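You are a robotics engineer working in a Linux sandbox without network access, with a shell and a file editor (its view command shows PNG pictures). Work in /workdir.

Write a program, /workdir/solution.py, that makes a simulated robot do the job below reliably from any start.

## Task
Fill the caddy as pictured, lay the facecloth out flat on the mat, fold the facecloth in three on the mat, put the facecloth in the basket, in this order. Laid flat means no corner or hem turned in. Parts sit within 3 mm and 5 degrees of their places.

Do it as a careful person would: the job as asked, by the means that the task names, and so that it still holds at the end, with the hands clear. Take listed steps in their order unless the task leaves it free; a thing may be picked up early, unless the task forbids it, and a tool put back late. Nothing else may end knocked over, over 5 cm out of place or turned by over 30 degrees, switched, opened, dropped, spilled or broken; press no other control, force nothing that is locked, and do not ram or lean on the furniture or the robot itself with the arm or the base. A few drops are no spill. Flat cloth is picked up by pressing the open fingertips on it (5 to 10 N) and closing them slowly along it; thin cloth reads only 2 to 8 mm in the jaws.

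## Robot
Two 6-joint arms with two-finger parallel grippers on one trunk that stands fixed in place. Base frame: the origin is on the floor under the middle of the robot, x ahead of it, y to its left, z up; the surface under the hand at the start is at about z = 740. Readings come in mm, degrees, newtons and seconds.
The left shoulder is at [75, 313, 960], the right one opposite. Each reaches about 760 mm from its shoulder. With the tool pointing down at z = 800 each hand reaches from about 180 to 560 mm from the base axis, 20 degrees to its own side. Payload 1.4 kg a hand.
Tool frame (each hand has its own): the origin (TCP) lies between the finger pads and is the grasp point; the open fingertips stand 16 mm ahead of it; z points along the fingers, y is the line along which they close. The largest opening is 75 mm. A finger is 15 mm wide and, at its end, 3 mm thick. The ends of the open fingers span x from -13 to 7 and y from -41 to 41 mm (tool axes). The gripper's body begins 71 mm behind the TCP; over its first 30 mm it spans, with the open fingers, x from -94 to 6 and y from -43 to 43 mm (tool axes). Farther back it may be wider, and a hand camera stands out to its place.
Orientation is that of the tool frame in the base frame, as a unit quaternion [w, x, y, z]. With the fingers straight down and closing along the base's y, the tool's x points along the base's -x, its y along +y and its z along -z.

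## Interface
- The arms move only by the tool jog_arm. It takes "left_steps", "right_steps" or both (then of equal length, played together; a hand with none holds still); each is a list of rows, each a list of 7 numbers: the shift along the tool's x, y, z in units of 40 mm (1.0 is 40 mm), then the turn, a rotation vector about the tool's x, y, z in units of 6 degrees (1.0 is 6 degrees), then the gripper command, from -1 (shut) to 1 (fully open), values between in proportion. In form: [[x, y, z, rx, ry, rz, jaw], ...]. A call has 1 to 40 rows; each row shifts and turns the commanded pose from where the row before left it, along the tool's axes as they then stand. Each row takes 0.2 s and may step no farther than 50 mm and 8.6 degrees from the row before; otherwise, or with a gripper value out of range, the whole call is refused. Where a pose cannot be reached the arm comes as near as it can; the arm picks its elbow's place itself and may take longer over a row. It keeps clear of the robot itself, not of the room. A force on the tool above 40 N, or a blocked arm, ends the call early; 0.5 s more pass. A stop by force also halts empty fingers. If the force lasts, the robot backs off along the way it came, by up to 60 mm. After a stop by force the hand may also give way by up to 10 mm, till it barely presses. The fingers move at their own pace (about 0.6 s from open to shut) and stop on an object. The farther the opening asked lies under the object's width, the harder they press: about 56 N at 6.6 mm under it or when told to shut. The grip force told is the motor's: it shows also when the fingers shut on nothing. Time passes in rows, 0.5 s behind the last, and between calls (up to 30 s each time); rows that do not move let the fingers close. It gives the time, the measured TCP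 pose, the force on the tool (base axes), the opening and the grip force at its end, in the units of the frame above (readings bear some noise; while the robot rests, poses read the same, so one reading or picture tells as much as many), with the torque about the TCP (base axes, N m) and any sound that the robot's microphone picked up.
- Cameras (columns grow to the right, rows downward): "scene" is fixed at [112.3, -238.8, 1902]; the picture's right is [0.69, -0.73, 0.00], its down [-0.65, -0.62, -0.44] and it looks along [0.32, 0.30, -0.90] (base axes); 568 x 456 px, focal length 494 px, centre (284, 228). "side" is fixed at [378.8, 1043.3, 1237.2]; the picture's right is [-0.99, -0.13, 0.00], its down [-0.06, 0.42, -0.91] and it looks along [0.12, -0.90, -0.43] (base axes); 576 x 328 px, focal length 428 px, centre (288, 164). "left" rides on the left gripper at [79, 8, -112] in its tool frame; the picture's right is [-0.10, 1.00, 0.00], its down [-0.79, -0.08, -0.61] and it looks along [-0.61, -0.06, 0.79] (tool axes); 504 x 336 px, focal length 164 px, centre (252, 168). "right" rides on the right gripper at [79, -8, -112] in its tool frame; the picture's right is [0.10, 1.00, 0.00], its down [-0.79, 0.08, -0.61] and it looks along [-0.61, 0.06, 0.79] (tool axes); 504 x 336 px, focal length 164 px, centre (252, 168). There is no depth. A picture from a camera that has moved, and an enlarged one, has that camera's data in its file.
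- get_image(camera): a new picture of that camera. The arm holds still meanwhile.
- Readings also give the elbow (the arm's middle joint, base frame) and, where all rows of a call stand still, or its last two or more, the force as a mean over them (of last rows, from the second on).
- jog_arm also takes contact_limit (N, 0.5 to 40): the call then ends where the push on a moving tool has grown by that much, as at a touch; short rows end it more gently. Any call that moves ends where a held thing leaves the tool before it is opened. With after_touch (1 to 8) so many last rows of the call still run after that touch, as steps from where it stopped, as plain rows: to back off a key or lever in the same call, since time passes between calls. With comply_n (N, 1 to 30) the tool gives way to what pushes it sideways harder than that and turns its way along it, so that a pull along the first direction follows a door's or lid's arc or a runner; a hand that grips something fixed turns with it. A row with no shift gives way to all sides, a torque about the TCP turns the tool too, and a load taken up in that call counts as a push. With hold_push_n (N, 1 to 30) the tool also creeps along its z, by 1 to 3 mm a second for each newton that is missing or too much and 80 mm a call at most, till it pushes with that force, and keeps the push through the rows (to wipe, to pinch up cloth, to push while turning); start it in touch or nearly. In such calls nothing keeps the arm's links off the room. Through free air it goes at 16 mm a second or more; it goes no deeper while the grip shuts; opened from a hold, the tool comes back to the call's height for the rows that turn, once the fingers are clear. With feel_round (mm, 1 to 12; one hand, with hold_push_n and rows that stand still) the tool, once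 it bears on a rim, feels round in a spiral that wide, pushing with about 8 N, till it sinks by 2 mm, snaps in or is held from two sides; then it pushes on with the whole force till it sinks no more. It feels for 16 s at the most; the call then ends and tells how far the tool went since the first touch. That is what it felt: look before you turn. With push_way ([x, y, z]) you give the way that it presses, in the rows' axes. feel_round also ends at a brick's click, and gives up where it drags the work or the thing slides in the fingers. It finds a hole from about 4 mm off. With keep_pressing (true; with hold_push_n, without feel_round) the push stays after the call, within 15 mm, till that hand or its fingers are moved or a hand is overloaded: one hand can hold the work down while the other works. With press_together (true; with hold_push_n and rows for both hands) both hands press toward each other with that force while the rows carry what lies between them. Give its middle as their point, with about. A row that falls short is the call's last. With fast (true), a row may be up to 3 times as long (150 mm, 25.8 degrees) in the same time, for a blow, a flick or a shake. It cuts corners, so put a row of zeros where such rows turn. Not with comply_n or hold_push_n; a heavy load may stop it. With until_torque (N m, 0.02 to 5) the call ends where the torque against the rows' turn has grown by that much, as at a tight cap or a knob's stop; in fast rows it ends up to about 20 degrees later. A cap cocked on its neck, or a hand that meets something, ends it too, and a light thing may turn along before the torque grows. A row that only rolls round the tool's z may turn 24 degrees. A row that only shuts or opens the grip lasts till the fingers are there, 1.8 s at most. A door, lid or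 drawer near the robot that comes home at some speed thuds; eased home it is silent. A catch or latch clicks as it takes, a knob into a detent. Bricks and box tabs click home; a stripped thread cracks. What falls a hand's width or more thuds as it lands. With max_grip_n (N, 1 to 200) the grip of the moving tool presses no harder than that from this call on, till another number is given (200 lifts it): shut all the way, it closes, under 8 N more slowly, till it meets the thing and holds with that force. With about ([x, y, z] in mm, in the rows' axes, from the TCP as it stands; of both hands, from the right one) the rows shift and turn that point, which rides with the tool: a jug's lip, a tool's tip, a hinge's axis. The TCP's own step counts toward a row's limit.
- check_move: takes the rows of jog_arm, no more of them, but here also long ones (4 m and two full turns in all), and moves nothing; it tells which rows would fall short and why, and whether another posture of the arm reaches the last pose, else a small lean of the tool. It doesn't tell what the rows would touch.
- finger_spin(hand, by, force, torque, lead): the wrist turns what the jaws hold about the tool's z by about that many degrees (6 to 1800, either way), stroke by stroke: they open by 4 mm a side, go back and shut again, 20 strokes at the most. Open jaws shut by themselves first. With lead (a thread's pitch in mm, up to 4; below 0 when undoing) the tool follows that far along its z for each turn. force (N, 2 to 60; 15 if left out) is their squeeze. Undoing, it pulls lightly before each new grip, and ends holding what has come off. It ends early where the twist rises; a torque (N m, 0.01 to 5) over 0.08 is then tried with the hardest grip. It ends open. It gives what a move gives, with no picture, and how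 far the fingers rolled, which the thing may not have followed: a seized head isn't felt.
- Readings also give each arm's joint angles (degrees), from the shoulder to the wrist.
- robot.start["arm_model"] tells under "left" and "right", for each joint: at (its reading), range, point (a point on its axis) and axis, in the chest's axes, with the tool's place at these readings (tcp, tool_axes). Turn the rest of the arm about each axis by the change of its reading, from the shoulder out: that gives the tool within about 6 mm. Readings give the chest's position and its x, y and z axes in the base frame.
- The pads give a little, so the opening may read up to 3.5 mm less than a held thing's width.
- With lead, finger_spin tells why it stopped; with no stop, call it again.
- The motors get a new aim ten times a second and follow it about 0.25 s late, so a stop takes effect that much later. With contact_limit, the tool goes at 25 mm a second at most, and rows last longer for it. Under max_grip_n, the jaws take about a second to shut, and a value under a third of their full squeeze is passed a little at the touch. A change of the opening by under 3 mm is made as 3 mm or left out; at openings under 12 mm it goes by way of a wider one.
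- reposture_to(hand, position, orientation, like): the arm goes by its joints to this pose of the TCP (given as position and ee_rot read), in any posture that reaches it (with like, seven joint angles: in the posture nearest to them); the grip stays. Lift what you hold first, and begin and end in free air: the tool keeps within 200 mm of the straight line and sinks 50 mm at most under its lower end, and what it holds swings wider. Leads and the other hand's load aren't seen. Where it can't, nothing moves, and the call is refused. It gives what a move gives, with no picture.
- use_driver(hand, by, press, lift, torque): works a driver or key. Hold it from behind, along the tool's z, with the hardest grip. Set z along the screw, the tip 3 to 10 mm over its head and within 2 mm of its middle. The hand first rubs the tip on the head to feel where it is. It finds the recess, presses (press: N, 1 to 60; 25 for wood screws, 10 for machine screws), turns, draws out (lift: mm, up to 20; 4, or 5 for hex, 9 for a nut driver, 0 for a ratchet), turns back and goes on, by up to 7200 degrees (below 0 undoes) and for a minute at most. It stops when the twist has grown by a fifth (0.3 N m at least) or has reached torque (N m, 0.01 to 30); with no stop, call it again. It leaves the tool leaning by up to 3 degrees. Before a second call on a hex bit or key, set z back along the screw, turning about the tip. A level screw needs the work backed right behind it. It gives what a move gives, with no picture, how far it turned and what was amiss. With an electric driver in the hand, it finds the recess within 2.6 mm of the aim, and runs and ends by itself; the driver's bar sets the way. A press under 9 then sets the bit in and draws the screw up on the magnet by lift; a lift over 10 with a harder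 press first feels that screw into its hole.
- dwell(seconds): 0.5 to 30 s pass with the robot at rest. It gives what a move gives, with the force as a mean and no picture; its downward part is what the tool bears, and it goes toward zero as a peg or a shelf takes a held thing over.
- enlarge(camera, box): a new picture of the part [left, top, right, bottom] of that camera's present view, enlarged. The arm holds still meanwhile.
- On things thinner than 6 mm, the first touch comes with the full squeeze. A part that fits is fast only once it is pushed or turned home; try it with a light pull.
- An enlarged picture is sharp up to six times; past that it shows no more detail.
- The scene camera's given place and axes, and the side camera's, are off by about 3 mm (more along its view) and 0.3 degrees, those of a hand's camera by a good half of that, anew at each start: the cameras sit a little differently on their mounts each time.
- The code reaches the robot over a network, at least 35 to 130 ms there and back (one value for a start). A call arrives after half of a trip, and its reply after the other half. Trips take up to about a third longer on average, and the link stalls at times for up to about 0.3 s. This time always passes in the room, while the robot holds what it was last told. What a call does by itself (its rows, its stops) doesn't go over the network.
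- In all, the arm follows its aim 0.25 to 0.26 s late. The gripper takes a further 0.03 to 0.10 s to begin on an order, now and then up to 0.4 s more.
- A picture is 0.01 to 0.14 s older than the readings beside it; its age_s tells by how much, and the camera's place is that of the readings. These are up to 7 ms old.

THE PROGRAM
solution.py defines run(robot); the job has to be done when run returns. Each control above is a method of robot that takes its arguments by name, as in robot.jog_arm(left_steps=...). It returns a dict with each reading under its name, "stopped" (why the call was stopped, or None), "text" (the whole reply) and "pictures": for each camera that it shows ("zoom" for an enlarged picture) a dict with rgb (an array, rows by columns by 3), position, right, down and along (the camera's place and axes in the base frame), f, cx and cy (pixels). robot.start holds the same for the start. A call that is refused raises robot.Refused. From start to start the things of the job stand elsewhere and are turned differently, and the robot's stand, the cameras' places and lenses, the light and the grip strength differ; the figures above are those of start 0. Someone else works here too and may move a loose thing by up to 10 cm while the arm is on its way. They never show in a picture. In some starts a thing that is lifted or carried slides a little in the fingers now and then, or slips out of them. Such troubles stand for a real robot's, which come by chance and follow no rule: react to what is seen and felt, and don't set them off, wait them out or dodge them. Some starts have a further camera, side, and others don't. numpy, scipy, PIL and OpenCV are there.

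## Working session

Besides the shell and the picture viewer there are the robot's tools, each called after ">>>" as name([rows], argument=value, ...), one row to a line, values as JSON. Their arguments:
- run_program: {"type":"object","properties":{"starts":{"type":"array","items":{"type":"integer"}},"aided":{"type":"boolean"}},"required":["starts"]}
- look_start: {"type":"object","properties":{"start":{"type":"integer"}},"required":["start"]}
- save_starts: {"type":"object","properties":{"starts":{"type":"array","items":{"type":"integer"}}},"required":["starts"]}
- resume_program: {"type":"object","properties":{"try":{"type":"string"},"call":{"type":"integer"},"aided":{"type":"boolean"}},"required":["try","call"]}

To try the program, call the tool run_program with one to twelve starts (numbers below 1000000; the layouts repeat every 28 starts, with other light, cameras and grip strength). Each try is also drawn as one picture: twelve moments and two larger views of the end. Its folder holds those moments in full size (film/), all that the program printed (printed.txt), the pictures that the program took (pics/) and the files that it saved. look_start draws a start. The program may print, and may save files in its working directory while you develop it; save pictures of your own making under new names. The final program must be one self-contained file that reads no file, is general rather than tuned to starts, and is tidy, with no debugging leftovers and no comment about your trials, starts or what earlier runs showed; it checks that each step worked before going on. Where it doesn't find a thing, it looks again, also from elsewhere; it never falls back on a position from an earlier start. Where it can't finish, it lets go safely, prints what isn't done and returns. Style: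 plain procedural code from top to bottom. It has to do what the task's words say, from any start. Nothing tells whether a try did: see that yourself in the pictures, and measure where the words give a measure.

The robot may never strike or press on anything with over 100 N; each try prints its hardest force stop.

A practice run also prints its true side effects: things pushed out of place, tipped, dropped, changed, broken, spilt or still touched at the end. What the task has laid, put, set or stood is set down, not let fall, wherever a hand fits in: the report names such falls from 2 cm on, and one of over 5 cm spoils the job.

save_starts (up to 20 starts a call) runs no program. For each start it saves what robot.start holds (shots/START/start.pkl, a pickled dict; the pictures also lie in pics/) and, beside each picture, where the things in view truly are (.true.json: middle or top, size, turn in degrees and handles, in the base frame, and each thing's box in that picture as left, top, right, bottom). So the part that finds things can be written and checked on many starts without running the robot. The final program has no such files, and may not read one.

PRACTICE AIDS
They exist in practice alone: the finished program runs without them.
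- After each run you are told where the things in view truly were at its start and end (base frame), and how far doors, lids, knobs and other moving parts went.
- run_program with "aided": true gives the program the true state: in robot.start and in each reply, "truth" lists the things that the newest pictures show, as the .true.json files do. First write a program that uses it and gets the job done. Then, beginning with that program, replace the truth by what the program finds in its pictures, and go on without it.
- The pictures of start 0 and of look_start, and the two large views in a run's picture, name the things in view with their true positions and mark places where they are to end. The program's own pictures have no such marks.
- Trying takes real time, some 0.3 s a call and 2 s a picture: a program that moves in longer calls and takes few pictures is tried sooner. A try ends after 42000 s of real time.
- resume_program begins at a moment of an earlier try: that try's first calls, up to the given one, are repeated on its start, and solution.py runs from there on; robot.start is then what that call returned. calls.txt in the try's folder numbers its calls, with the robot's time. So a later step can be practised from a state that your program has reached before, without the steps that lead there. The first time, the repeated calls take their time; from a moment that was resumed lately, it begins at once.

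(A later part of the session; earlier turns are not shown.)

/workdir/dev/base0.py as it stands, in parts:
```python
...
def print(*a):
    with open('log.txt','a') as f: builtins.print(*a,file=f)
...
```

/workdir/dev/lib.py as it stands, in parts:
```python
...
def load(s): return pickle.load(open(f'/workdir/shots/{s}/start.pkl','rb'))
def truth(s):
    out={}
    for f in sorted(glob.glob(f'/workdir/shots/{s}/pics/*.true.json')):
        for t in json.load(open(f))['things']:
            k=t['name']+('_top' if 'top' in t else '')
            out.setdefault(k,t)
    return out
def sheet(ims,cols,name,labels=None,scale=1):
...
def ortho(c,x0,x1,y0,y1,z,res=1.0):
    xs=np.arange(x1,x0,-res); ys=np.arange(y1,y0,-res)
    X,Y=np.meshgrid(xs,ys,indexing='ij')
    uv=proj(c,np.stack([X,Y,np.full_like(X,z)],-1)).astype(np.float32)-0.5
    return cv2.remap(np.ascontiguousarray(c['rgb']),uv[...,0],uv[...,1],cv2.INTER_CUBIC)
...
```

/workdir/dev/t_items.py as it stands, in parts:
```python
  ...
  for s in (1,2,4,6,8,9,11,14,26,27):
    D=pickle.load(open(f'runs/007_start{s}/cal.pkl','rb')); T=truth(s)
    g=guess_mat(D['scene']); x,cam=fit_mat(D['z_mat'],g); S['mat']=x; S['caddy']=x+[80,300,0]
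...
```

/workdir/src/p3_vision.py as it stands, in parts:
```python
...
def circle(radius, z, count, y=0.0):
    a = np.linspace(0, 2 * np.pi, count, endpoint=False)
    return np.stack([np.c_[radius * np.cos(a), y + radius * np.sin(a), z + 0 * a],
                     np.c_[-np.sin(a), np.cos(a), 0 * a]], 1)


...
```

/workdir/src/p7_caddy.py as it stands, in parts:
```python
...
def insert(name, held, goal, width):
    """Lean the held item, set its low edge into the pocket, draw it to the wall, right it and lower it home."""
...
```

```bash
cd /workdir; cat src/p5_items.py src/p6_plan.py
```

```text
# ---------------------------------------------------------------- the toiletries

# Each has its origin at the middle of its foot, and its x along the longer side of its pocket.
ORANGE, PINK, BLUE, GOLD, WHITE, LABEL = 3, 4, 5, 6, 7, 8
ITEMS = {"shampoo": (ORANGE, vec(28, 28, 77)), "lotion": (WHITE, vec(28, 28, 77)),
         "soap": (PINK, vec(50, 18, 48)), "dental kit": (BLUE, vec(25, 20, 85))}
BOTTLES = ("shampoo", "lotion")
SHOULDER, NECK, CAP_RADIUS = 57.0, 64.0, 9.5
POCKET_FLOOR = TABLE + 6


def colour_share(kind, c):
    """How surely (0 to 1) a balanced colour is of this kind."""
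    red, yellow = -greenness(c), (c[..., 1] - c[..., 2]) / (lightness(c) + 0.05)
    if kind == ORANGE:
        return ramp(red, 0.12, 0.3) * ramp(yellow, 0.0, 0.04) * ramp(red - yellow, 0.0, 0.1)
    if kind == PINK:
        return ramp(red, 0.1, 0.2) * ramp(-yellow, -0.04, 0.0)
    if kind == BLUE:
        return ramp(-yellow, 0.05, 0.15) * ramp(-red, 0.0, 0.05)
    if kind == GOLD:
        return ramp(yellow, 0.16, 0.3) * ramp(red, 0.0, 0.08) * ramp(yellow - red, -0.1, 0.05) * ramp(lightness(c), 0.12, 0.2)
    return ramp(-np.abs(red), -0.16, -0.08) * ramp(-np.abs(yellow), -0.16, -0.08) * ramp(lightness(c), 0.25, 0.4)


def item_score(kinds, inner, outer, step):
    """Edge strength for the outline of a toiletry; about 1 is clear."""
    value = np.zeros(inner.shape[:-1])
    for kind in np.unique(kinds):
        colour = ORANGE if kind == LABEL else kind
        inside = colour_share(colour, inner) * (1 - colour_share(colour, outer) * (0.0 if kind == WHITE else 0.85))
        value = np.where(kinds == kind, np.maximum(inside, colour_share(WHITE, inner) * (kind == LABEL)), value)
    return value * np.linalg.norm(step, axis=-1) / (lightness(inner + outer) * 0.08 + 0.04)


def item_parts(name):
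    """Upright prisms (colour, corners, foot, top) that make up the item."""
    colour, size = ITEMS[name]
    if name in BOTTLES:
        ring = circle(1.0, 0, 36)[:, 0, :2]
        return [(colour, ring * size[0] / 2, 0.0, SHOULDER), (GOLD, ring * CAP_RADIUS, NECK, size[2])]
    return [(colour, size[:2] / 2 * [[1, 1], [-1, 1], [-1, -1], [1, -1]], 0.0, size[2])]


def prism_edges(corners, foot, top, kind):
    """Points on a prism's edges, with their kind and the faces (a point and the normal) to their left and right."""
    edges, faces = [], []
    for before, a, b in zip(np.roll(corners, 1, 0), corners, np.roll(corners, -1, 0)):
        normal, earlier = np.cross(at(b - a, 0), UP), np.cross(at(a - before, 0), UP)
        for p, q, left, right in ((at(a, top), at(b, top), UP, normal), (at(a, foot), at(b, foot), normal, -UP),
                                  (at(a, foot), at(a, top), earlier, normal)):
            edges.append(segment(p, q, 2.5 if p[2] != q[2] else 1.5))
            faces.append(np.tile([left, right], (len(edges[-1]), 1, 1)))
    edges = np.concatenate(edges)
    return edges, np.concatenate(faces), np.where((kind == ORANGE) & (np.abs(edges[:, 0, 2] - 28) < 16), LABEL, kind)


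ITEM_EDGES = {name: [np.concatenate(column) for column in
                     zip(*[prism_edges(corners, foot, top, kind) for kind, corners, foot, top in item_parts(name)])]
              for name in ITEMS}


def item_edges(cam, name, pose, chosen=None):
    """The item's edges, and which of them form its outline as this camera sees it."""
    edges, faces, kinds = ITEM_EDGES[name]
    origin, R = pose
    eye = R.T @ (cam["position"] - origin) - edges[:, 0]
    left, right = ((faces[:, k] * eye).sum(1) > 0 for k in (0, 1))
    eye /= np.linalg.norm(eye, axis=1, keepdims=True)
    outline = (left != right) & (np.abs((eye * edges[:, 1]).sum(1)) < 0.95)
    if name in BOTTLES:
        outline &= ~np.isin(edges[:, 0, 2], (SHOULDER, NECK)) | (eye[:, 2] > 0.9)
    edges = posed(edges, origin, R)
    edges[right, 1] *= -1
    return cam, edges, kinds, outline & ((edges[:, 0] - cam["position"]) @ cam["along"] > 25)


def resting_ways(name):
    """Orientations in which the item can rest on a table, each with the height of its middle; upright comes first."""
    size = ITEMS[name][1]
    ways = [(np.eye(3), size[2] / 2), (rot([np.pi / 2, 0, 0]), size[1] / 2)]
    return ways + [(rot([0, np.pi / 2, 0]), size[0] / 2)] * (name == "dental kit")


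def resting_pose(name, way, x, floor):
    """The pose of an item that rests this way with its middle over x[:2], turned by x[2]."""
    R, height = resting_ways(name)[way]
    R = turn(x[2]) @ R
    return at(x, floor + height) - R[:, 2] * ITEMS[name][1][2] / 2, R


def middle(name, pose):
    return pose[0] + pose[1][:, 2] * ITEMS[name][1][2] / 2


def upright(pose):
    return pose[1][2, 2] > 0.95


def beyond(points, place, size):
    """How far the points lie outside a rectangle of this size at place (x, y, yaw); below 0 inside."""
    local = (np.asarray(points)[..., :2] - place[:2]) @ turn(place[2])[:2, :2]
    return (np.abs(local) - np.array(size) / 2).max(-1)


def floor_under(p):
    if beyond(p, S["caddy"], CADDY_SIZE) < -4:
        return CADDY_TOP
    return MAT_TOP if beyond(p, S["mat"], MAT_SIZE) < 0 else TABLE


def in_work_area(p):
    """Whether this place is on the table, in front of the instruction cards."""
    return -260 < p[0] - S["mat"][0] < 215 and -250 < p[1] - S["mat"][1] < 620


def colour_blobs(cam, image, kind, area):
    """Centres (pixels) of the patches of this colour that cover at least so many square mm, largest first."""
    mask = ndimage.binary_opening(colour_share(kind, cv2.GaussianBlur(image, (0, 0), 0.8)) > 0.5, np.ones((2, 2)))
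    _, _, stats, centres = cv2.connectedComponentsWithStats(mask.astype(np.uint8))
    places = on_level(cam, centres + 0.5, TABLE + 40)
    sizes = stats[:, 4] * ((places - cam["position"]) @ cam["along"] / cam["f"]) ** 2
    return [centres[i] + 0.5 for i in np.argsort(-sizes) if i and sizes[i] > area and in_work_area(places[i])]


def outline_share(kinds, found):
    """How much of the outline was found; a bottle's cap and body count equally."""
    shares = [found[part].sum() / max(12, part.sum()) for part in (kinds == GOLD, kinds != GOLD) if part.any()]
    return float(np.mean(shares)) if shares else 0.0


def fit_resting(cam, image, name, way, guess, reach=6.0):
    """Fit a resting item near the guess (x, y, yaw). Returns its pose and the share of its outline that was found."""
    floor = floor_under(guess)
    scale = cam["f"] / norm(at(guess, TABLE + 30) - cam["position"])
    x, kinds, found, _ = fit_edges(image, lambda x: item_edges(cam, name, resting_pose(name, way, x, floor)), guess,
                                   [10, 10, 15], np.geomspace(max(3, reach * scale), 2, 4), item_score)
    return resting_pose(name, way, x, floor), outline_share(kinds, found)


def search_item(cam, name):
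    """The pose of a loose item anywhere in this picture, standing or lying, or None."""
    image, (colour, size) = balanced(cam), ITEMS[name]
    marks = [(GOLD, 50, 70.0)] * (name in BOTTLES) + [(colour, 200, size[2] * 0.55)] * (colour != WHITE)
    best, most = None, 0.4
    for pixel, mark in [(pixel, mark) for kind, area, mark in marks for pixel in colour_blobs(cam, image, kind, area)[:8]]:
        for way in range(len(resting_ways(name))):
            guesses = []
            for yaw in np.arange(0, 360 if way else 1, 12) if name in BOTTLES else np.arange(0, 180, 15):
                origin, R = resting_pose(name, way, vec(0, 0, yaw), floor_under(on_level(cam, pixel, TABLE + 40)))
                spot = origin + R[:, 2] * mark
                x = np.r_[(on_level(cam, pixel, spot[2]) - spot)[:2], yaw]
                gap = max(1.5, 3 * cam["f"] / norm(at(x, TABLE) - cam["position"]))
                model = item_edges(cam, name, (origin + at(x, 0), R))
                guesses.append((edge_support(image, *model, item_score, gap) / (model[3].sum() + 1), x))
            for support, x in sorted(guesses, key=lambda guess: -guess[0])[:2]:
                pose, share = fit_resting(cam, image, name, way, x) if support > 0.08 else (None, 0)
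                share -= 0.08 * (way > 0)
                if share > most and (name not in BOTTLES or body_is_orange(cam, image, pose) == (colour == ORANGE)):
                    best, most = pose, share
    debug_fit("search", cam, name, best, most)
    return best


def body_is_orange(cam, image, pose):
    points = np.array([circle(12, z, 16)[:, 0] for z in range(6, 62, 5)]) @ pose[1].T + pose[0]
    return colour_share(ORANGE, sample(image, project(cam, points))).mean() > 0.15


# ---------------------------------------------------------------- planning a grasp

def hand_points(width):
    """Points on the fingers, the gripper's body and its camera at this opening (tool frame)."""
    points = []
    for up, front, thick in ((0, -13, 4), (10, -20, 6), (20, -27, 8), (30, -34, 10), (40, -42, 13), (50, -52, 16),
                             (62, -72, 21), (75, -94, 23)):
        points += [(x, side * (width / 2 + out), 16 - up) for x in np.linspace(front, 7, 3 + up // 8)
                   for side in (-1, 1) for out in (0, thick)]
    points += [(x, y, z) for x in np.linspace(-94, 10, 8) for y in np.linspace(-55, 55, 9) for z in (-68, -100)]
    points += [(x, y, z) for x in (20, 35, 50, 65, 80, 97) for y in (-6, 8, 22) for z in (-100, -130)]
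    return np.array(points, float)


def item_points(name):
    """Points on the lower part of an item, in its own frame."""
    _, corners, _, top = item_parts(name)[0]
    ring = corners[::3] if name in BOTTLES else np.concatenate(rectangle(*ITEMS[name][1][:2], 0, 6))[:, 0, :2]
    return np.array([at(p, z) for p in ring for z in (0, top)])


def gap_to_item(points, name, pose):
    local = (points - pose[0]) @ pose[1]
    size = ITEMS[name][1]
    if name in BOTTLES:
        radial = np.hypot(local[..., 0], local[..., 1])
        return np.minimum(np.maximum(radial - size[0] / 2, np.maximum(local[..., 2] - NECK + 3, -local[..., 2])),
                          np.maximum(radial - CAP_RADIUS, np.abs(local[..., 2] - size[2] / 2) - size[2] / 2))
    return (np.abs(local - [0, 0, size[2] / 2]) - size / 2).max(-1)


def clearance(points, skip):
    """The least gap from these points to the table, the caddy, the cards behind it and every item but one."""
    gaps = [points[..., 2] - TABLE, S["mat"][0] + 225 - points[..., 0],
            np.maximum(beyond(points, S["caddy"], CADDY_SIZE), points[..., 2] - CADDY_TOP)]
    gaps += [gap_to_item(points, name, pose) for name, pose in S["items"].items() if name != skip and pose is not None]
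    return float(np.min(gaps))


def hand_clearance(pose, width, skip):
    return clearance(hand_points(width) @ pose[1].T + pose[0], skip)


def seat(name):
    """The pose of the item in its pocket."""
    R = turn(S["caddy"][2])
    return at(S["caddy"], POCKET_FLOOR) + R[:, 1] * POCKETS[name][0], R


def combined(a, b):
    return a[0] + a[1] @ b[0], a[1] @ b[1]


def inverted(a):
    return -a[1].T @ a[0], a[1].T


def raised(pose, height):
    return pose[0] + UP * height, pose[1]


def grasp_width(name, pose, R):
    size = ITEMS[name][1]
    return size[0] if name in BOTTLES else float(np.abs(pose[1].T @ R[:, 1]) @ size)


def grasps(name, pose, pitch, every):
    """Tool poses that hold a standing item, each with the width held."""
    yaws = np.arange(-120, 121, 15.0) if name in BOTTLES else heading(pose[1][:, 0]) + np.arange(0, 360, every)
    height = {"soap": 39, "dental kit": 58}.get(name, 44)
    for yaw in yaws:
        R = attitude(yaw, pitch)
        yield (pose[0] + UP * height - R @ vec(-4, 0, 7), R), grasp_width(name, pose, R)


def pose_merit(name, pose, width, lift, enough):
    """How good a place this is for the hand: below 0 if it cannot go there, else the higher the roomier."""
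    gap = hand_clearance(pose, width, name)
    if gap < min(2.0, enough / 4):
        return -1.0
    room = min(solve("left", *p)[1] for p in (pose, raised(pose, lift)))
    swivel = abs(wrap(heading(-pose[1][:, 0]) - heading(from_shoulder("left", pose[0]))))
    return -1.0 if room < 5 else 1 + min(gap, enough) / enough * 3 + min(room, 10) / 10 - min(swivel, 120) / 120


def plan_transfer(name, pose, goals, every=180):
    """A grasp for a standing item with which the hand can also set it at one of these poses: (grasp, width, goal)."""
    best, most = None, 0.0
    for pitch in (5, 12, 19, 26, 32, 38, 44):
        if most > 9.6 - pitch / 25:
            break
        places = {}
        for grasp, width in grasps(name, pose, pitch, every):
            merit = pose_merit(name, grasp, width + 16, 45, 10)
            held = combined(inverted(pose), grasp)
            for k, goal in enumerate(goals if merit > 0 else []):
                if name in BOTTLES:
                    spins = [goal[1] @ turn(yaw - heading(-grasp[1][:, 0])) @ pose[1] for yaw in (0, 10, -10, 45, 60, -60)]
                else:
                    spins = [goal[1], goal[1] @ turn(180)]
                for R in spins:
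                    place = combined((goal[0], R), held)
                    key = k, round(heading(-place[1][:, 0])), round(width)
                    if key not in places:
                        places[key] = pose_merit(name, place, width + 4, 50, 2.4)
                    if places[key] > 0 and merit + places[key] - pitch / 25 > most:
                        best, most = (grasp, width, (goal[0], R)), merit + places[key] - pitch / 25
    return best


def free_spots(name):
    """Upright poses on clear parts of the table and the mat that the left hand reaches easily, roomiest first."""
    spots = []
    for x in np.arange(S["mat"][0] - 130, min(S["mat"][0] + 20, 500), 35):
        for y in S["mat"][1] + vec(90, 130, 220, 260, 300, 340, 380):
            around = np.array([at(vec(x, y) + 45 * direction(a) + [-15, 0], TABLE + 22) for a in range(0, 360, 30)] + [vec(x, y, TABLE + 22)])
            if clearance(around, name) > 12:
                spots.append((clearance(around + UP * 25, name), (vec(x, y, floor_under(vec(x, y))), turn(S["caddy"][2]))))
    return [pose for _, pose in sorted(spots, key=lambda spot: -spot[0])[:6]]
```

```bash
cd /workdir; cat src/p7_caddy.py dev/h.py dev/head.py dev/build.py dev/lib.py dev/shn.py; cat solution.py
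```

```text
# ---------------------------------------------------------------- filling the caddy

ITEM_GRIP = 22.0            # newtons: firm, but kind to a carton


def item_box(name, pose, margin=0.0):
    size = ITEMS[name][1]
    corners = np.array([[a, b, c] for a in (-1, 1) for b in (-1, 1) for c in (-1, 1)]) * (size / 2 + margin)
    return corners @ pose[1].T + middle(name, pose)


def survey_items(names):
    """Look for these loose items from the scene camera: beside the caddy first, then farther round."""
    names = list(names)
    for centre, half_x, half_y in (([-30, 330], 210, 230), ([-30, 40], 210, 230)):
        if names:
            cam = scene_view(block(S["mat"][:2] + centre, half_x, half_y, TABLE + 60))
            S["items"].update({name: search_item(cam, name) for name in names})
            names = [name for name in names if S["items"][name] is None]


def sight_item(name):
    """Where the left hand's camera finds the item, looking first where it was last seen, or None."""
    pose = S["items"][name]
    cam = hand_view("left", item_box(name, pose, 16))
    seen, share = fit_resting(cam, balanced(cam), name, 0, np.r_[middle(name, pose)[:2], heading(pose[1][:, 0])], 9)
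    debug_fit("sight", cam, name, seen, share)
    return seen if share > 0.5 else search_item(hand_view("left"), name)


def moved(pose, x):
    return pose[0] + x[:3], rot(np.radians(x[3:6])) @ pose[1]


def fit_loosely(cam, image, name, pose, spread, reach, lowest=-np.inf):
    """Fit an item that may be shifted and tilted any way; only its outline above the height lowest is used."""
    def model(x):
        _, edges, kinds, visible = item_edges(cam, name, moved(pose, x))
        return cam, edges, kinds, visible & (edges[:, 0, 2] > lowest)

    scale = cam["f"] / norm(pose[0] - cam["position"])
    x, kinds, found, covariance = fit_edges(image, model, np.zeros(6), spread, np.geomspace(max(3, reach * scale), 2.5, 5), item_score)
    S["cov"] = covariance
    return moved(pose, x), outline_share(kinds[kinds != GOLD], found[kinds != GOLD])


def shadow_mask(cam, bodies):
    """The pixels that these convex bodies, given by their corners, cover."""
    mask = np.zeros(cam["rgb"].shape[:2], np.uint8)
    for corners in bodies:
        if ((corners - cam["position"]) @ cam["along"]).min() > 10:
            cv2.fillConvexPoly(mask, cv2.convexHull(project(cam, corners).astype(np.int32)), 1)
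    return cv2.dilate(mask, np.ones((9, 9), np.uint8)).astype(np.float32)


def item_hull(name, pose):
    return [np.array([at(p, z) for p in corners for z in (foot, top)]) @ pose[1].T + pose[0]
            for _, corners, foot, top in item_parts(name)]


def sight_at_pocket(name, pose, spread, reach, lowest=-np.inf):
    """Measure in one picture how an item near this pose stands to its pocket. Returns its pose, or None.

    The pose is given as if the caddy stood just where it is believed to, so that the arm's errors drop out.
    """
    pivot = at(seat(name)[0], CADDY_TOP)
    cam = hand_view("left", np.r_[item_box(name, pose, 8), block(pivot, 40, 60, CADDY_TOP, S["caddy"][2])])
    image, scale = balanced(cam), cam["f"] / norm(pivot - cam["position"])
    last = S.get("offset", np.zeros(6))
    view = nudged(cam, last, pivot)
    pose, share = fit_loosely(view, image, name, pose, spread, reach, lowest)
    debug_fit("held", view, name, pose, share)
    others = [hull for other, p in S["items"].items() if other != name and p is not None for hull in item_hull(other, p)]
    mask = shadow_mask(view, item_hull(name, pose) + others)

    def model(x):
        shifted, edges, kinds, visible = landmark_edges(nudged(view, x, pivot), caddy=S["caddy"])
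        return shifted, edges, kinds, visible & (sample(mask, project(shifted, edges[None, :, 0]))[0] < 0.5)

    fits = [fit_edges(image, model, np.zeros(6), [4, 4, 3, 0.4, 0.4, 1.5], np.geomspace(r * scale, 2.5, 6), landmark_score)
            for r in (3, 9)]
    x, kinds, found, _ = max(fits, key=lambda fit: fit[2].sum())
    debug_caddy(model(x), x, found)
    if share < 0.3 or found.sum() < max(25, 0.3 * len(found)):
        return None
    S["offset"] = last + x
    Q = rot(np.radians(x[3:]))
    return pivot + x[:3] + Q @ (pose[0] - pivot), Q @ pose[1]


def holding(width):
    return abs(opening("left") - width + 1) < 4.5


def carry_height(name, held, start, end, width):
    """The least height above the table at which hand and item pass everything on the way from start to end."""
    load = item_points(name) @ held[1].T + held[0]
    points = np.r_[hand_points(width), load]
    for height in (45, 60, 75, 100, 120):
        way = [(at(start[0] + s * (end[0] - start[0]), TABLE + height),
                start[1] @ rot(s * rotvec(start[1].T @ end[1]))) for s in np.linspace(0, 1, 25)]
        tools = [combined(pose, inverted(held)) for pose in way]
        if min(clearance(points @ R.T + P, name) - (6 if k < 20 else 2) for k, (P, R) in enumerate(tools)) > 0:
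            break
    return height


def travel(hand, goal, jaws=None, height=890):
    """Go over everything on the table to this pose."""
    rise([hand], height)
    over = raised(goal, max(0, height - goal[0][2]))
    out = unit(from_shoulder(hand, goal[0]))
    choices = [(at(over[0][:2] - back * out, over[0][2]), rot(np.radians(lean) * vec(out[1], -out[0], 0)) @ goal[1])
               for back in (0, 20, 40) for lean in (0, 5, 10, 20)]
    move({hand: [next((pose for pose in choices if reachable(hand, [pose], 2)), goal)]}, jaws, straight=False)
    return move({hand: [goal]}, speed=150, still=1)


def take(name, grasp, width):
    """Bring the hand over the item and look again; grip it if it is still there. Returns its pose in the tool frame."""
    expected = S["items"][name]
    hover = raised(grasp, expected[0][2] + ITEMS[name][1][2] + 30 - grasp[0][2])
    travel("left", hover, {"left": width + 16})
    sight_landmarks("left")
    seen = S["items"][name] = sight_item(name)
    if seen is None or not upright(seen) or norm(seen[0] - expected[0]) > 12:
        return None
    if name in BOTTLES:
        seen = S["items"][name] = seen[0], expected[1]
    grasp = combined(seen, combined(inverted(expected), grasp))
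    settle({"left": (at(grasp[0], hover[0][2]), grasp[1])}, 2.5, 3)
    creep({"left": raised(grasp, 10)})
    settle({"left": grasp}, 1.8, 3)
    show("left", "at grasp")
    held = combined(inverted(tool_pose("left")), seen)
    grip({"left": 0}, max_grip_n=ITEM_GRIP)
    show("left", "gripped")
    held[0][1] = 0
    return held if holding(width) else None


def carry(name, held, goal, width):
    """Carry the held item, no higher than need be, to above the goal. Returns whether it is still held."""
    start = combined(tool_pose("left"), held)
    height = carry_height(name, held, start, goal, width)
    way = [(at(pose[0], TABLE + height), pose[1]) for pose in (start, goal)]
    print("carry", height, move({"left": [combined(pose, inverted(held)) for pose in way]}, speed=120))
    return holding(width)


def insert(name, held, goal, width):
    """Lean the held item, set its low edge into the pocket, draw it to the wall, right it and lower it home."""
    size, square = ITEMS[name][1], name not in BOTTLES
    rim = at(goal[0], CADDY_TOP)
    ahead = at(direction(heading(-combined(goal, inverted(held))[1][:, 0])), 0)
    aside = np.cross(UP, ahead)
    lean = np.radians(4.0 * square * ahead - (5.0 if name == "soap" else 7.5) * aside)
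    dip = size[0] / 2 * abs(lean @ aside) + size[1] / 2 * abs(lean @ ahead)

    def tool_at(forward, left, depth, share=1.0):
        Q = rot(share * lean)
        return combined((rim + forward * ahead + left * square * aside - depth * Q[:, 2], Q @ goal[1]), inverted(held))

    def step(*where, **options):
        creep({"left": tool_at(*where)}, held[0], **options)
        foot = combined(tool_pose("left"), held)[0] - rim
        print("step", where, np.round([foot @ ahead, foot @ aside, -foot[2]], 1), S["reply"]["left_wrist_force"])
        return -foot[2]

    S.pop("offset", None)
    settle({"left": tool_at(2.5, 2, -dip - 13)}, 3, 2, held[0])
    for attempt in range(5):
        tool = tool_pose("left")
        seen = sight_at_pocket(name, combined(tool, held), [5, 3, 6, 3, 5, 3], 8) if holding(width) else None
        if seen is None:
            return False
        print("held change", combined(inverted(tool), seen)[0] - held[0], np.degrees(rotvec(combined(inverted(tool), seen)[1] @ held[1].T)))
        held = combined(inverted(tool), seen)
        if not square:
            spin = heading(ahead) - heading(-(tool[1] @ seen[1].T @ goal[1])[:, 0])
            goal = goal[0], turn(spin) @ goal[1]
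        settle({"left": tool_at(2.5, 2, -dip - 4)}, 1.3, 4, held[0])
        step(2.5, 2, 4)
        step(-1, -1, 5)
        step(-5, -4, 7)
        depth = step(-2, -2, 13, 0.6)
        for forward, left in ((3, 4), (-4, 4), (3, -4), (-4, -4)) if depth < 6 else []:
            depth = max(depth, step(forward, left, 9, 0.8)) if depth < 6 else depth
        if depth >= 6 and holding(width):
            step(0, 0, 17, 0.2)
            for _ in range(3):
                if step(0, 0, 27, 0.0, insist=True) > 20.5:
                    return True
            return combined(tool_pose("left"), held)[0][2] < CADDY_TOP - 12
        print("BLOCKED")
        creep({"left": raised(tool_pose("left"), 14)})
    return False


def let_go(width):
    """Open the left hand just enough and draw it straight up."""
    P, R = tool_pose("left")
    grip({"left": width + 5})
    creep({"left": (P + UP * 12, R)})
    creep({"left": (P + UP * 35, R)})


def set_down(name, held, goal, width):
    """Stand the held item at this pose on the table."""
    if carry(name, held, goal, width):
        tool = combined(goal, inverted(held))
        settle({"left": raised(tool, 8)}, 3, 2)
        creep({"left": raised(tool, -3)})
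        creep({"left": raised(tool, -7)})
        let_go(width)


def seated(name):
    """Whether the left hand's camera sees the item standing in its pocket."""
    seen = sight_at_pocket(name, seat(name), [2, 2, 6, 3, 3, 3], 6, CADDY_TOP + 2)
    print("seated", None if seen is None else (seen[0] - seat(name)[0], np.degrees(rotvec(seen[1]))))
    return seen is not None and norm(seen[0] - seat(name)[0]) < 5 and seen[1][2, 2] > 0.99


def fill(name):
    """Put one item into its pocket, starting over whenever a step fails. Returns whether it is seen there."""
    for _ in range(8):
        if S["items"][name] is None:
            park(["left"])
            survey_items([name])
        pose = S["items"][name]
        if pose is None or not upright(pose):
            print("LOST", name, pose)
            return False
        plan = plan_transfer(name, pose, [seat(name)])
        direct = plan is not None
        plan = plan or plan_transfer(name, pose, free_spots(name), 90)
        if plan is None:
            return False
        grasp, width, goal = plan
        print("plan", name, direct, heading(-grasp[1][:, 0]), np.degrees(np.arccos(-grasp[1][2, 2])), heading(-combined(goal, combined(inverted(pose), grasp))[1][:, 0]))
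        held = take(name, grasp, width)
        if held is None:
            print("not taken")
            grip({"left": width + 16})
            continue
        if direct and carry(name, held, goal, width) and insert(name, held, goal, width):
            let_go(width)
            S["items"][name] = seat(name)
            if seated(name):
                return True
        elif holding(width):
            print("SET DOWN")
            set_down(name, held, goal if not direct else (free_spots(name)[0][0], goal[1]), width)
        S["items"][name] = None
    return False
# dev helpers, exec'd into the namespace of the program parts
import os, time, builtins, pickle
from PIL import Image
np.set_printoptions(precision=1,suppress=True,linewidth=200)
START=int(os.getcwd().split('start')[-1].split('_')[0]) if 'start' in os.getcwd() else -1
T0=time.time()
def print(*a):
    with open('log.txt','a') as f: builtins.print(*a,file=f)
def tr(name,r=None):
    for t in (r or S['reply']).get('truth',[]):
        if name in t['name']: return t
def show(h,tag=''):
    r=S['reply']; P,R=tool_pose(h)
    print(tag,h,r['clock'],'P',P,'lag',np.round(S['aim'][h]-angles(h),2).tolist(),'F',r.get(h+'_mean force',r[h+'_wrist_force']),'w',r[h+'_grip_width'],r[h+'_grip_force'],r['stopped'] or '')
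def keep(tag,cam):
    S['n']=S.get('n',0)+1
    Image.fromarray(cam['rgb']).save(f"s{S['n']:02d}_{tag}.png")
    pickle.dump(cam,open(f"s{S['n']:02d}_{tag}.pkl",'wb'))
def snap(tag,p,rad,cams=('side',)):
    for cam in cams:
        if cam in HANDS: r=S['robot'].get_image(camera=cam); z=r['pictures'][cam]
        else:
            if 'cams' not in S: S['cams']=dict(S['robot'].start.get('pictures',{}))
            if cam not in S['cams']: S['cams'][cam]=S['robot'].get_image(camera=cam)['pictures'][cam]
            c=S['cams'][cam]; u=project(c,p); k=c['f']*rad/norm(np.array(p)-c['position'])
            H,W=c['rgb'].shape[:2]
            r=S['robot'].enlarge(camera=cam,box=[int(max(0,u[0]-k)),int(max(0,u[1]-k*H/W)),int(min(W,u[0]+k)),int(min(H,u[1]+k*H/W))]); z=r['pictures']['zoom']
        keep(tag,z)
    t=tr('facecloth',r)
    if t: print(tag,np.array(t['own_corners']).astype(int).tolist(),t['lies_open'],t['top_z'])
    return t
def checkpoint(name):
    r=S['robot'].dwell(seconds=0.5); 
    pickle.dump({k:v for k,v in S.items() if k not in('robot','reply')},open(f'ck_{name}.pkl','wb')); print('CHECKPOINT',name,r['clock'])
def restore(robot,path):
    S.update(pickle.load(open(path,'rb'))); S['robot']=robot; S['reply']=robot.start; S['n']=0
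def _draw(cam,edges,vis,col,im):
    for p in project(cam,edges[vis,0]):
        if 0<=p[0]<im.shape[1] and 0<=p[1]<im.shape[0]: im[int(p[1]),int(p[0])]=col
def debug_fit(tag,cam,name,pose,share):
    print(tag,name,None if pose is None else (np.round(pose[0],2).tolist(),np.degrees(rotvec(pose[1]))),round(share,2),np.round(np.sqrt(np.diag(S['cov'])),2).tolist() if tag=='held' else '')
    S['n']=S.get('n',0)+1; im=cam['rgb'].copy()
    if pose is not None:
        _,e,_,v=item_edges(cam,name,pose); _draw(cam,e,v,(0,255,0),im)
    S['dbg']=(f"s{S['n']:02d}_{tag}.png",im); Image.fromarray(im).save(S['dbg'][0])
    pickle.dump(dict(cam=cam,name=name,pose=pose,tool=tool_pose('left'),caddy=S['caddy'],mat=S['mat'],items=dict(S['items'])),open(f"s{S['n']:02d}_{tag}.pkl",'wb'))
def debug_caddy(m,x,found):
    print('caddy fit',np.round(x,2).tolist(),found.sum(),len(found))
    _draw(m[0],m[1],m[3],(255,0,255),S['dbg'][1]); Image.fromarray(S['dbg'][1]).save(S['dbg'][0])
import sys; sys.path.insert(0,'/workdir/dev')
import build; build.load(globals())
exec(open('/workdir/dev/h.py').read())
import glob
def source(): return ''.join(open(f).read() for f in sorted(glob.glob('/workdir/src/p*.py')))
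def load(ns):
    for f in sorted(glob.glob('/workdir/src/p*.py')): exec(compile(open(f).read(),f,'exec'),ns)
if __name__=='__main__': open('/workdir/solution.py','w').write(source())
import pickle, json, numpy as np, cv2, glob
from PIL import Image
def load(s): return pickle.load(open(f'/workdir/shots/{s}/start.pkl','rb'))
def truth(s):
    out={}
    for f in sorted(glob.glob(f'/workdir/shots/{s}/pics/*.true.json')):
        for t in json.load(open(f))['things']:
            k=t['name']+('_top' if 'top' in t else '')
            out.setdefault(k,t)
    return out
def sheet(ims,cols,name,labels=None,scale=1):
    ims=[cv2.resize(np.ascontiguousarray(i),None,fx=scale,fy=scale,interpolation=cv2.INTER_CUBIC if scale>1 else cv2.INTER_AREA) for i in ims]
    h=max(i.shape[0] for i in ims); w=max(i.shape[1] for i in ims)
    rows=(len(ims)+cols-1)//cols
    S=np.zeros((rows*h,cols*w,3),np.uint8)
    for k,i in enumerate(ims):
        if i.ndim==2: i=np.dstack([i]*3)
        y,x=(k//cols)*h,(k%cols)*w
        S[y:y+i.shape[0],x:x+i.shape[1]]=i
        if labels: cv2.putText(S,str(labels[k]),(x+4,y+18),0,0.6,(255,0,255),2)
    Image.fromarray(S).save(name)
def proj(c,p):
    d=np.asarray(p,float)-c['position']; z=d@c['along']
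    return np.stack([c['cx']+c['f']*(d@c['right'])/z, c['cy']+c['f']*(d@c['down'])/z],-1)
def ortho(c,x0,x1,y0,y1,z,res=1.0):
    xs=np.arange(x1,x0,-res); ys=np.arange(y1,y0,-res)
    X,Y=np.meshgrid(xs,ys,indexing='ij')
    uv=proj(c,np.stack([X,Y,np.full_like(X,z)],-1)).astype(np.float32)-0.5
    return cv2.remap(np.ascontiguousarray(c['rgb']),uv[...,0],uv[...,1],cv2.INTER_CUBIC)
def loadpic(f):
    c={k:(np.array(v) if isinstance(v,list) else v) for k,v in json.load(open(f[:-4]+'.json')).items()}
    c['rgb']=np.array(Image.open(f).convert('RGB')); return c
import sys,os; sys.path.insert(0,'/workdir/dev')
from lib import *
n=int(sys.argv[1]); cols=int(sys.argv[2]); sc=float(sys.argv[3]); pat=sys.argv[4] if len(sys.argv)>4 else 's[0-9]*'
ds=sorted(glob.glob('/workdir/runs/*'),key=lambda d:int(os.path.basename(d).split('_')[0]))[-n:]
fs=[f for d in ds for f in sorted(glob.glob(d+'/'+pat+'.png'))]
sheet([np.array(Image.open(f).convert('RGB')) for f in fs],cols,'/workdir/v/a.png',[f.split('/')[-2].split('start')[1]+' '+os.path.basename(f)[:-4] for f in fs],sc)
import sys; sys.path.insert(0,'/workdir/dev')
import build; build.load(globals())
exec(open('/workdir/dev/h.py').read())
def run(robot):
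    begin(robot); S['items']={}
    park(); find_mat(); find_caddy(); survey_items(ITEMS)
    print(S['mat'],S['caddy'],{n:p and p[0] for n,p in S['items'].items()})
    print('cal',calibrate('left'))
    for name in ITEMS:
        print('RESULT',name,fill(name))
    rise(['left'],880)
    print('end',S['reply']['clock'],time.time()-T0)
```

View /workdir/start0/pics/000_scene.png

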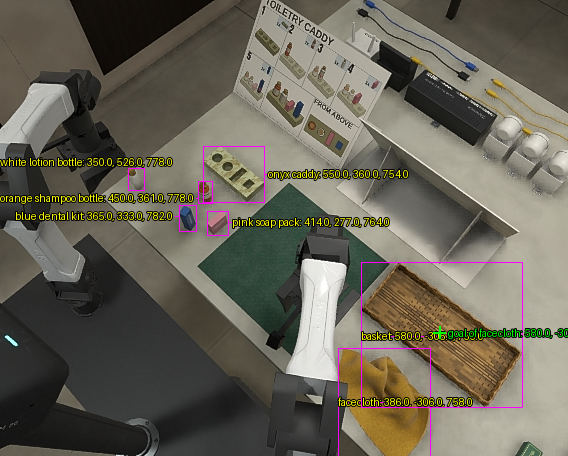

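```bash
cd /workdir; python3 -c "
import sys; sys.path.insert(0,'dev')
from lib import *
t=truth(0)
for k,v in t.items():
    if 'cloth' in k or 'basket' in k or 'mat' in k: print(k,v)
for s in range(28):
    t=truth(s); c=[v for k,v in t.items() if 'facecloth' in k and 'own_corners' in v]
    m=[v for k,v in t.items() if 'mat' in k][0]; b=[v for k,v in t.items() if 'basket' in k]
    print(s,m.get('middle',m.get('top')), np.array(c[0]['own_corners']).astype(int).tolist() if c else None, b[0].get('middle') if b else None, b[0].get('turn') if b else None)
"; ls runs | tr '\n' ' '; cat dev/base0.py | head -80
```

```text
facecloth {'name': 'facecloth', 'centre': [386.0, -306.0, 758.0], 'corners': [[404.0, -398.0, 771.0], [397.0, -166.0, 743.0], [358.0, -187.0, 743.0], [280.0, -412.0, 746.0]], 'top_z': 803.0, 'own_corners': [[407.0, -306.0, 743.0], [367.0, -394.0, 743.0], [280.0, -412.0, 746.0], [397.0, -166.0, 743.0]], 'lies_open': 0.37, 'box': [0, 184, 50, 227]}
mat_top {'name': 'mat', 'top': [470.0, 60.0, 744.0], 'size': [350.0, 340.0], 'yaw': -90.0}
basket_top {'name': 'basket', 'top': [580.0, -305.0, 744.0], 'size': [332.0, 142.0], 'yaw': -87.0}
basket {'name': 'basket', 'centre': [580.0, -305.0, 756.0], 'size': [340.0, 150.0, 32.0], 'yaw': -87.0, 'tilt': 0, 'foot_top_z': [740.0, 772.0], 'box': [0, 223, 113, 265]}
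0 [470.0, 60.0, 744.0] [[407, -306, 743], [367, -394, 743], [280, -412, 746], [397, -166, 743]] None None
1 [570.0, -40.0, 744.0] [[470, -399, 743], [448, -491, 743], [401, -517, 746], [426, -268, 743]] None None
2 [470.0, -40.0, 744.0] [[451, -426, 743], [431, -518, 743], [350, -536, 746], [412, -295, 743]] None None
3 [470.0, -40.0, 744.0] [[390, -401, 743], [404, -504, 744], [407, -536, 743], [311, -289, 743]] None None
4 [420.0, 10.0, 744.0] [[361, -352, 742], [385, -454, 747], [410, -402, 797], [290, -248, 743]] None None
5 [570.0, -40.0, 744.0] [[464, -417, 743], [445, -509, 751], [392, -446, 788], [420, -292, 743]] None None
6 [470.0, 10.0, 744.0] [[366, -324, 742], [356, -424, 743], [349, -460, 744], [310, -199, 743]] None None
7 [520.0, 60.0, 744.0] [[472, -281, 742], [480, -379, 743], [454, -412, 744], [411, -165, 743]] None None
8 [470.0, 10.0, 744.0] [[389, -342, 743], [353, -430, 744], [288, -447, 744], [357, -219, 743]] None None
9 [470.0, 110.0, 744.0] [[434, -233, 743], [413, -321, 749], [454, -268, 802], [378, -113, 743]] None None
10 [520.0, 10.0, 744.0] [[418, -337, 743], [425, -442, 755], [298, -463, 749], [395, -217, 743]] None None
11 [520.0, 60.0, 744.0] [[425, -275, 743], [418, -372, 744], [336, -417, 769], [385, -153, 743]] None None
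12 [470.0, 110.0, 744.0] [[417, -245, 742], [364, -334, 745], [326, -343, 743], [435, -111, 743]] None None
13 [520.0, 10.0, 744.0] [[478, -358, 742], [480, -455, 743], [479, -490, 743], [395, -241, 743]] None None
14 [470.0, -40.0, 744.0] [[387, -430, 743], [365, -522, 744], [399, -446, 801], [360, -295, 743]] None None
15 [470.0, 10.0, 744.0] [[375, -368, 743], [351, -461, 743], [278, -495, 746], [339, -233, 743]] None None
16 [470.0, 10.0, 744.0] [[450, -361, 742], [417, -453, 743], [375, -480, 747], [418, -224, 743]] None None
17 [470.0, 110.0, 744.0] [[423, -266, 743], [426, -367, 752], [297, -378, 745], [397, -143, 743]] None None
18 [470.0, 10.0, 744.0] [[379, -351, 743], [343, -440, 743], [285, -459, 746], [352, -220, 743]] None None
19 [570.0, 10.0, 744.0] [[511, -372, 743], [512, -472, 753], [380, -478, 744], [485, -248, 743]] None None
20 [520.0, 60.0, 744.0] [[468, -289, 743], [445, -382, 743], [375, -403, 746], [438, -155, 744]] None None
21 [570.0, -40.0, 744.0] [[494, -416, 742], [512, -515, 743], [514, -548, 743], [403, -308, 743]] None None
22 [520.0, -40.0, 744.0] [[474, -402, 742], [483, -506, 743], [480, -540, 743], [405, -287, 743]] None None
23 [470.0, 10.0, 744.0] [[408, -351, 742], [410, -449, 743], [400, -486, 744], [338, -232, 743]] None None
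24 [570.0, 10.0, 744.0] [[481, -305, 743], [480, -411, 751], [392, -446, 760], [456, -186, 743]] None None
25 [520.0, 110.0, 744.0] [[457, -267, 743], [428, -359, 744], [354, -374, 754], [429, -131, 743]] None None
26 [470.0, -40.0, 744.0] [[372, -369, 743], [356, -463, 744], [295, -514, 773], [317, -248, 743]] None None
27 [470.0, 110.0, 744.0] [[441, -289, 742], [403, -379, 746], [358, -404, 744], [416, -147, 743]] None None
003_start0 004_start0 005_start0 006_start0 006_start11 006_start14 006_start3 006_start4 006_start5 007_start1 007_start11 007_start14 007_start18 007_start2 007_start21 007_start26 007_start27 007_start4 007_start6 007_start8 007_start9 008_start0 008_start3 009_start0 009_start1 009_start4 009_start7 010_start1 010_start4 011_start1 011_start4 012_start0 012_start1 012_start19 012_start21 012_start4 012_start7 import numpy as np, time
from kin import *
np.set_printoptions(precision=1,suppress=True,linewidth=200)
S={}
def pose(h):
    r=S['r']; return np.array(r[h+'_position']),Rot.from_quat(np.roll(r[h+'_ee_rot'],-1)).as_matrix()
def init(robot):
    S['robot']=robot; S['r']=robot.start
    S['cmd']={h:pose(h) for h in('left','right')}; S['jaw']={h:robot.start[h+'_grip_width']/37.5-1 if robot.start[h+'_grip_force']<3 else -1 for h in('left','right')}
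def rows(P0,R0,P1,R1,jaw,n):
    w=Rot.from_matrix(R0.T@R1).as_rotvec()/n; out=[]; R=R0
    for i in range(n):
        out.append([*(R.T@(P1-P0)/n/40),*(np.degrees(w)/6),jaw]); R=R@rv(w)
    return [[float(v) for v in r] for r in out]
def go(T,step=40,still=0,n=None,**kw):
    N=1
    for h,(P,R,j) in T.items():
        P0,R0=S['cmd'][h]
        N=max(N,int(np.ceil(np.linalg.norm(np.array(P)-P0)/step)),int(np.ceil(np.degrees(Rot.from_matrix(R0.T@R).magnitude())/8)))
    if n: N=n
    a={}
    for h,(P,R,j) in T.items():
        if j is None: j=S['jaw'][h]
        a[h+'_steps']=rows(*S['cmd'][h],np.array(P,float),R,j,N)+[[0,0,0,0,0,0,j]]*still
        S['cmd'][h]=(np.array(P,float),R); S['jaw'][h]=j
    S['r']=S['robot'].jog_arm(**a,**kw)
    return S['r']
def show(h,tag=''):
    r=S['r']; P,R=pose(h); Pc,Rc=S['cmd'][h]
    print(tag,h,r['clock'],'P',P,'err',P-Pc,np.degrees(Rot.from_matrix(R@Rc.T).as_rotvec()),'F',r[h+'_wrist_force'],'w',r[h+'_grip_width'],r[h+'_grip_force'],r['stopped'] or '')
def tr(name,r=None):
    for t in (r or S['r']).get('truth',[]):
        if name in t['name']: return t
from PIL import Image
import builtins
def print(*a):
    with open('log.txt','a') as f: builtins.print(*a,file=f)
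def proj(c,p):
    d=np.asarray(p,float)-c['position']; z=d@c['along']
    return np.stack([c['cx']+c['f']*(d@c['right'])/z, c['cy']+c['f']*(d@c['down'])/z],-1)
def snap(tag,p,rad,cams=('scene','side')):
    for cam in cams:
        if cam in('left','right'):
            r=S['robot'].get_image(camera=cam); z=r['pictures'][cam]
        else:
            if 'cams' not in S: S['cams']={k:v for k,v in S['robot'].start['pictures'].items()}
            if cam not in S['cams']: S['cams'][cam]=S['robot'].get_image(camera=cam)['pictures'][cam]
            c=S['cams'][cam]; u=proj(c,p); k=c['f']*rad/np.linalg.norm(np.array(p)-c['position'])
            H,W=c['rgb'].shape[:2]
            r=S['robot'].enlarge(camera=cam,box=[int(max(0,u[0]-k)),int(max(0,u[1]-k*.8)),int(min(W,u[0]+k)),int(min(H,u[1]+k*.8))]); z=r['pictures']['zoom']
        S['n']=S.get('n',0)+1
        Image.fromarray(z['rgb']).save(f"s{S['n']:02d}_{tag}.png")
    t=tr('facecloth',r)
    if t: print(tag,t['own_corners'],t['lies_open'],t['top_z'])
    return t
def resync(h,dz=0):
    P,R=pose(h); S['cmd'][h]=(P+[0,0,dz],S['cmd'][h][1])
def pinch(h,xy,R,z0=744,w=40,push=7,tag='p'):
    j=w/37.5-1; tip=R@np.array([-3,0,16])
    P=np.array([xy[0],xy[1],z0])-tip
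    go({h:(P+[0,0,40],R,j)}); show(h,'above')
    go({h:(P+[0,0,10],R,j)}); show(h,'near')
    way=[float(v) for v in R.T@[0,0,-1]]
    S['r']=S['robot'].jog_arm(**{h+'_steps':[[0,0,0,0,0,0,j]]*8},hold_push_n=push,push_way=way); show(h,'pressed'); print(S['r']['text'].split('\n')[-1])
    S['r']=S['robot'].jog_arm(**{h+'_steps':[[0,0,0,0,0,0,float(v)] for v in np.linspace(j,-1,9)[1:]]+[[0,0,0,0,0,0,-1]]*3},hold_push_n=push,push_way=way); show(h,'shut'); print(S['r']['text'].split('\n')[-1])
    S['jaw'][h]=-1
    resync(h,-12)
SG={'left':1,'right':-1}
def radial(h,p): return np.degrees(np.arctan2(p[1]-300*SG[h],p[0]-60))
def rad(h,p): return np.hypot(p[1]-300*SG[h],p[0]-60)
def park(hs=('left','right')):
    # swing about the shoulder
    go({h:(np.r_[S['cmd'][h][0][:2],max(900,S['cmd'][h][0][2])],S['cmd'][h][1],None) for h in hs})
    go({h:([340,300*SG[h],960],ori(0,15),None) for h in hs})
    go({h:([270,500*SG[h],960],ori(45*SG[h],10),None) for h in hs})
    go({h:([100,560*SG[h],960],ori(80*SG[h],5),None) for h in hs})
def unpark(hs=('left','right')):
    go({h:([270,500*SG[h],960],ori(45*SG[h],10),None) for h in hs})
    go({h:([340,300*SG[h],960],ori(0,15),None) for h in hs})
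```

```bash
cd /workdir; ls runs/006_start3 runs/007_start1; python3 dev/shn.py 37 1 1 nothing 2>/dev/null; python3 - <<'E'
import sys; sys.path.insert(0,'dev')
from lib import *
ims=[];lab=[]
for s in (1,2,4,6,8,9,11,14,26,27):
    d=pickle.load(open(f'runs/007_start{s}/cal.pkl','rb')); c=d['z_cloth']; 
    t=[v for k,v in truth(s).items() if 'facecloth' in k and 'own_corners' in v][0]
    x,y=t['centre'][:2]
    o=ortho(c,x-160,x+160,y-180,y+180,750,1.0).copy()
    for k,p in enumerate(t['own_corners']):
        q=c['position']+(np.array(p)-c['position'])*(750-c['position'][2])/(p[2]-c['position'][2])
        u,v=int(y+180-q[1]),int(x+160-q[0]); cv2.circle(o,(u,v),3,(255,0,255),-1); cv2.putText(o,str(k),(u+4,v),0,0.5,(0,0,255),1)
    ims.append(o); lab.append(s)
sheet(ims,4,'v/a.png',lab,1)
E
```

```text
runs/006_start3:
calls.txt
film
film.png
log.txt
pics
printed.txt
s01_start.png
s02_drag.png
solution.py

runs/007_start1:
cal.pkl
calls.txt
film
film.png
log.txt
pics
printed.txt
solution.py
```

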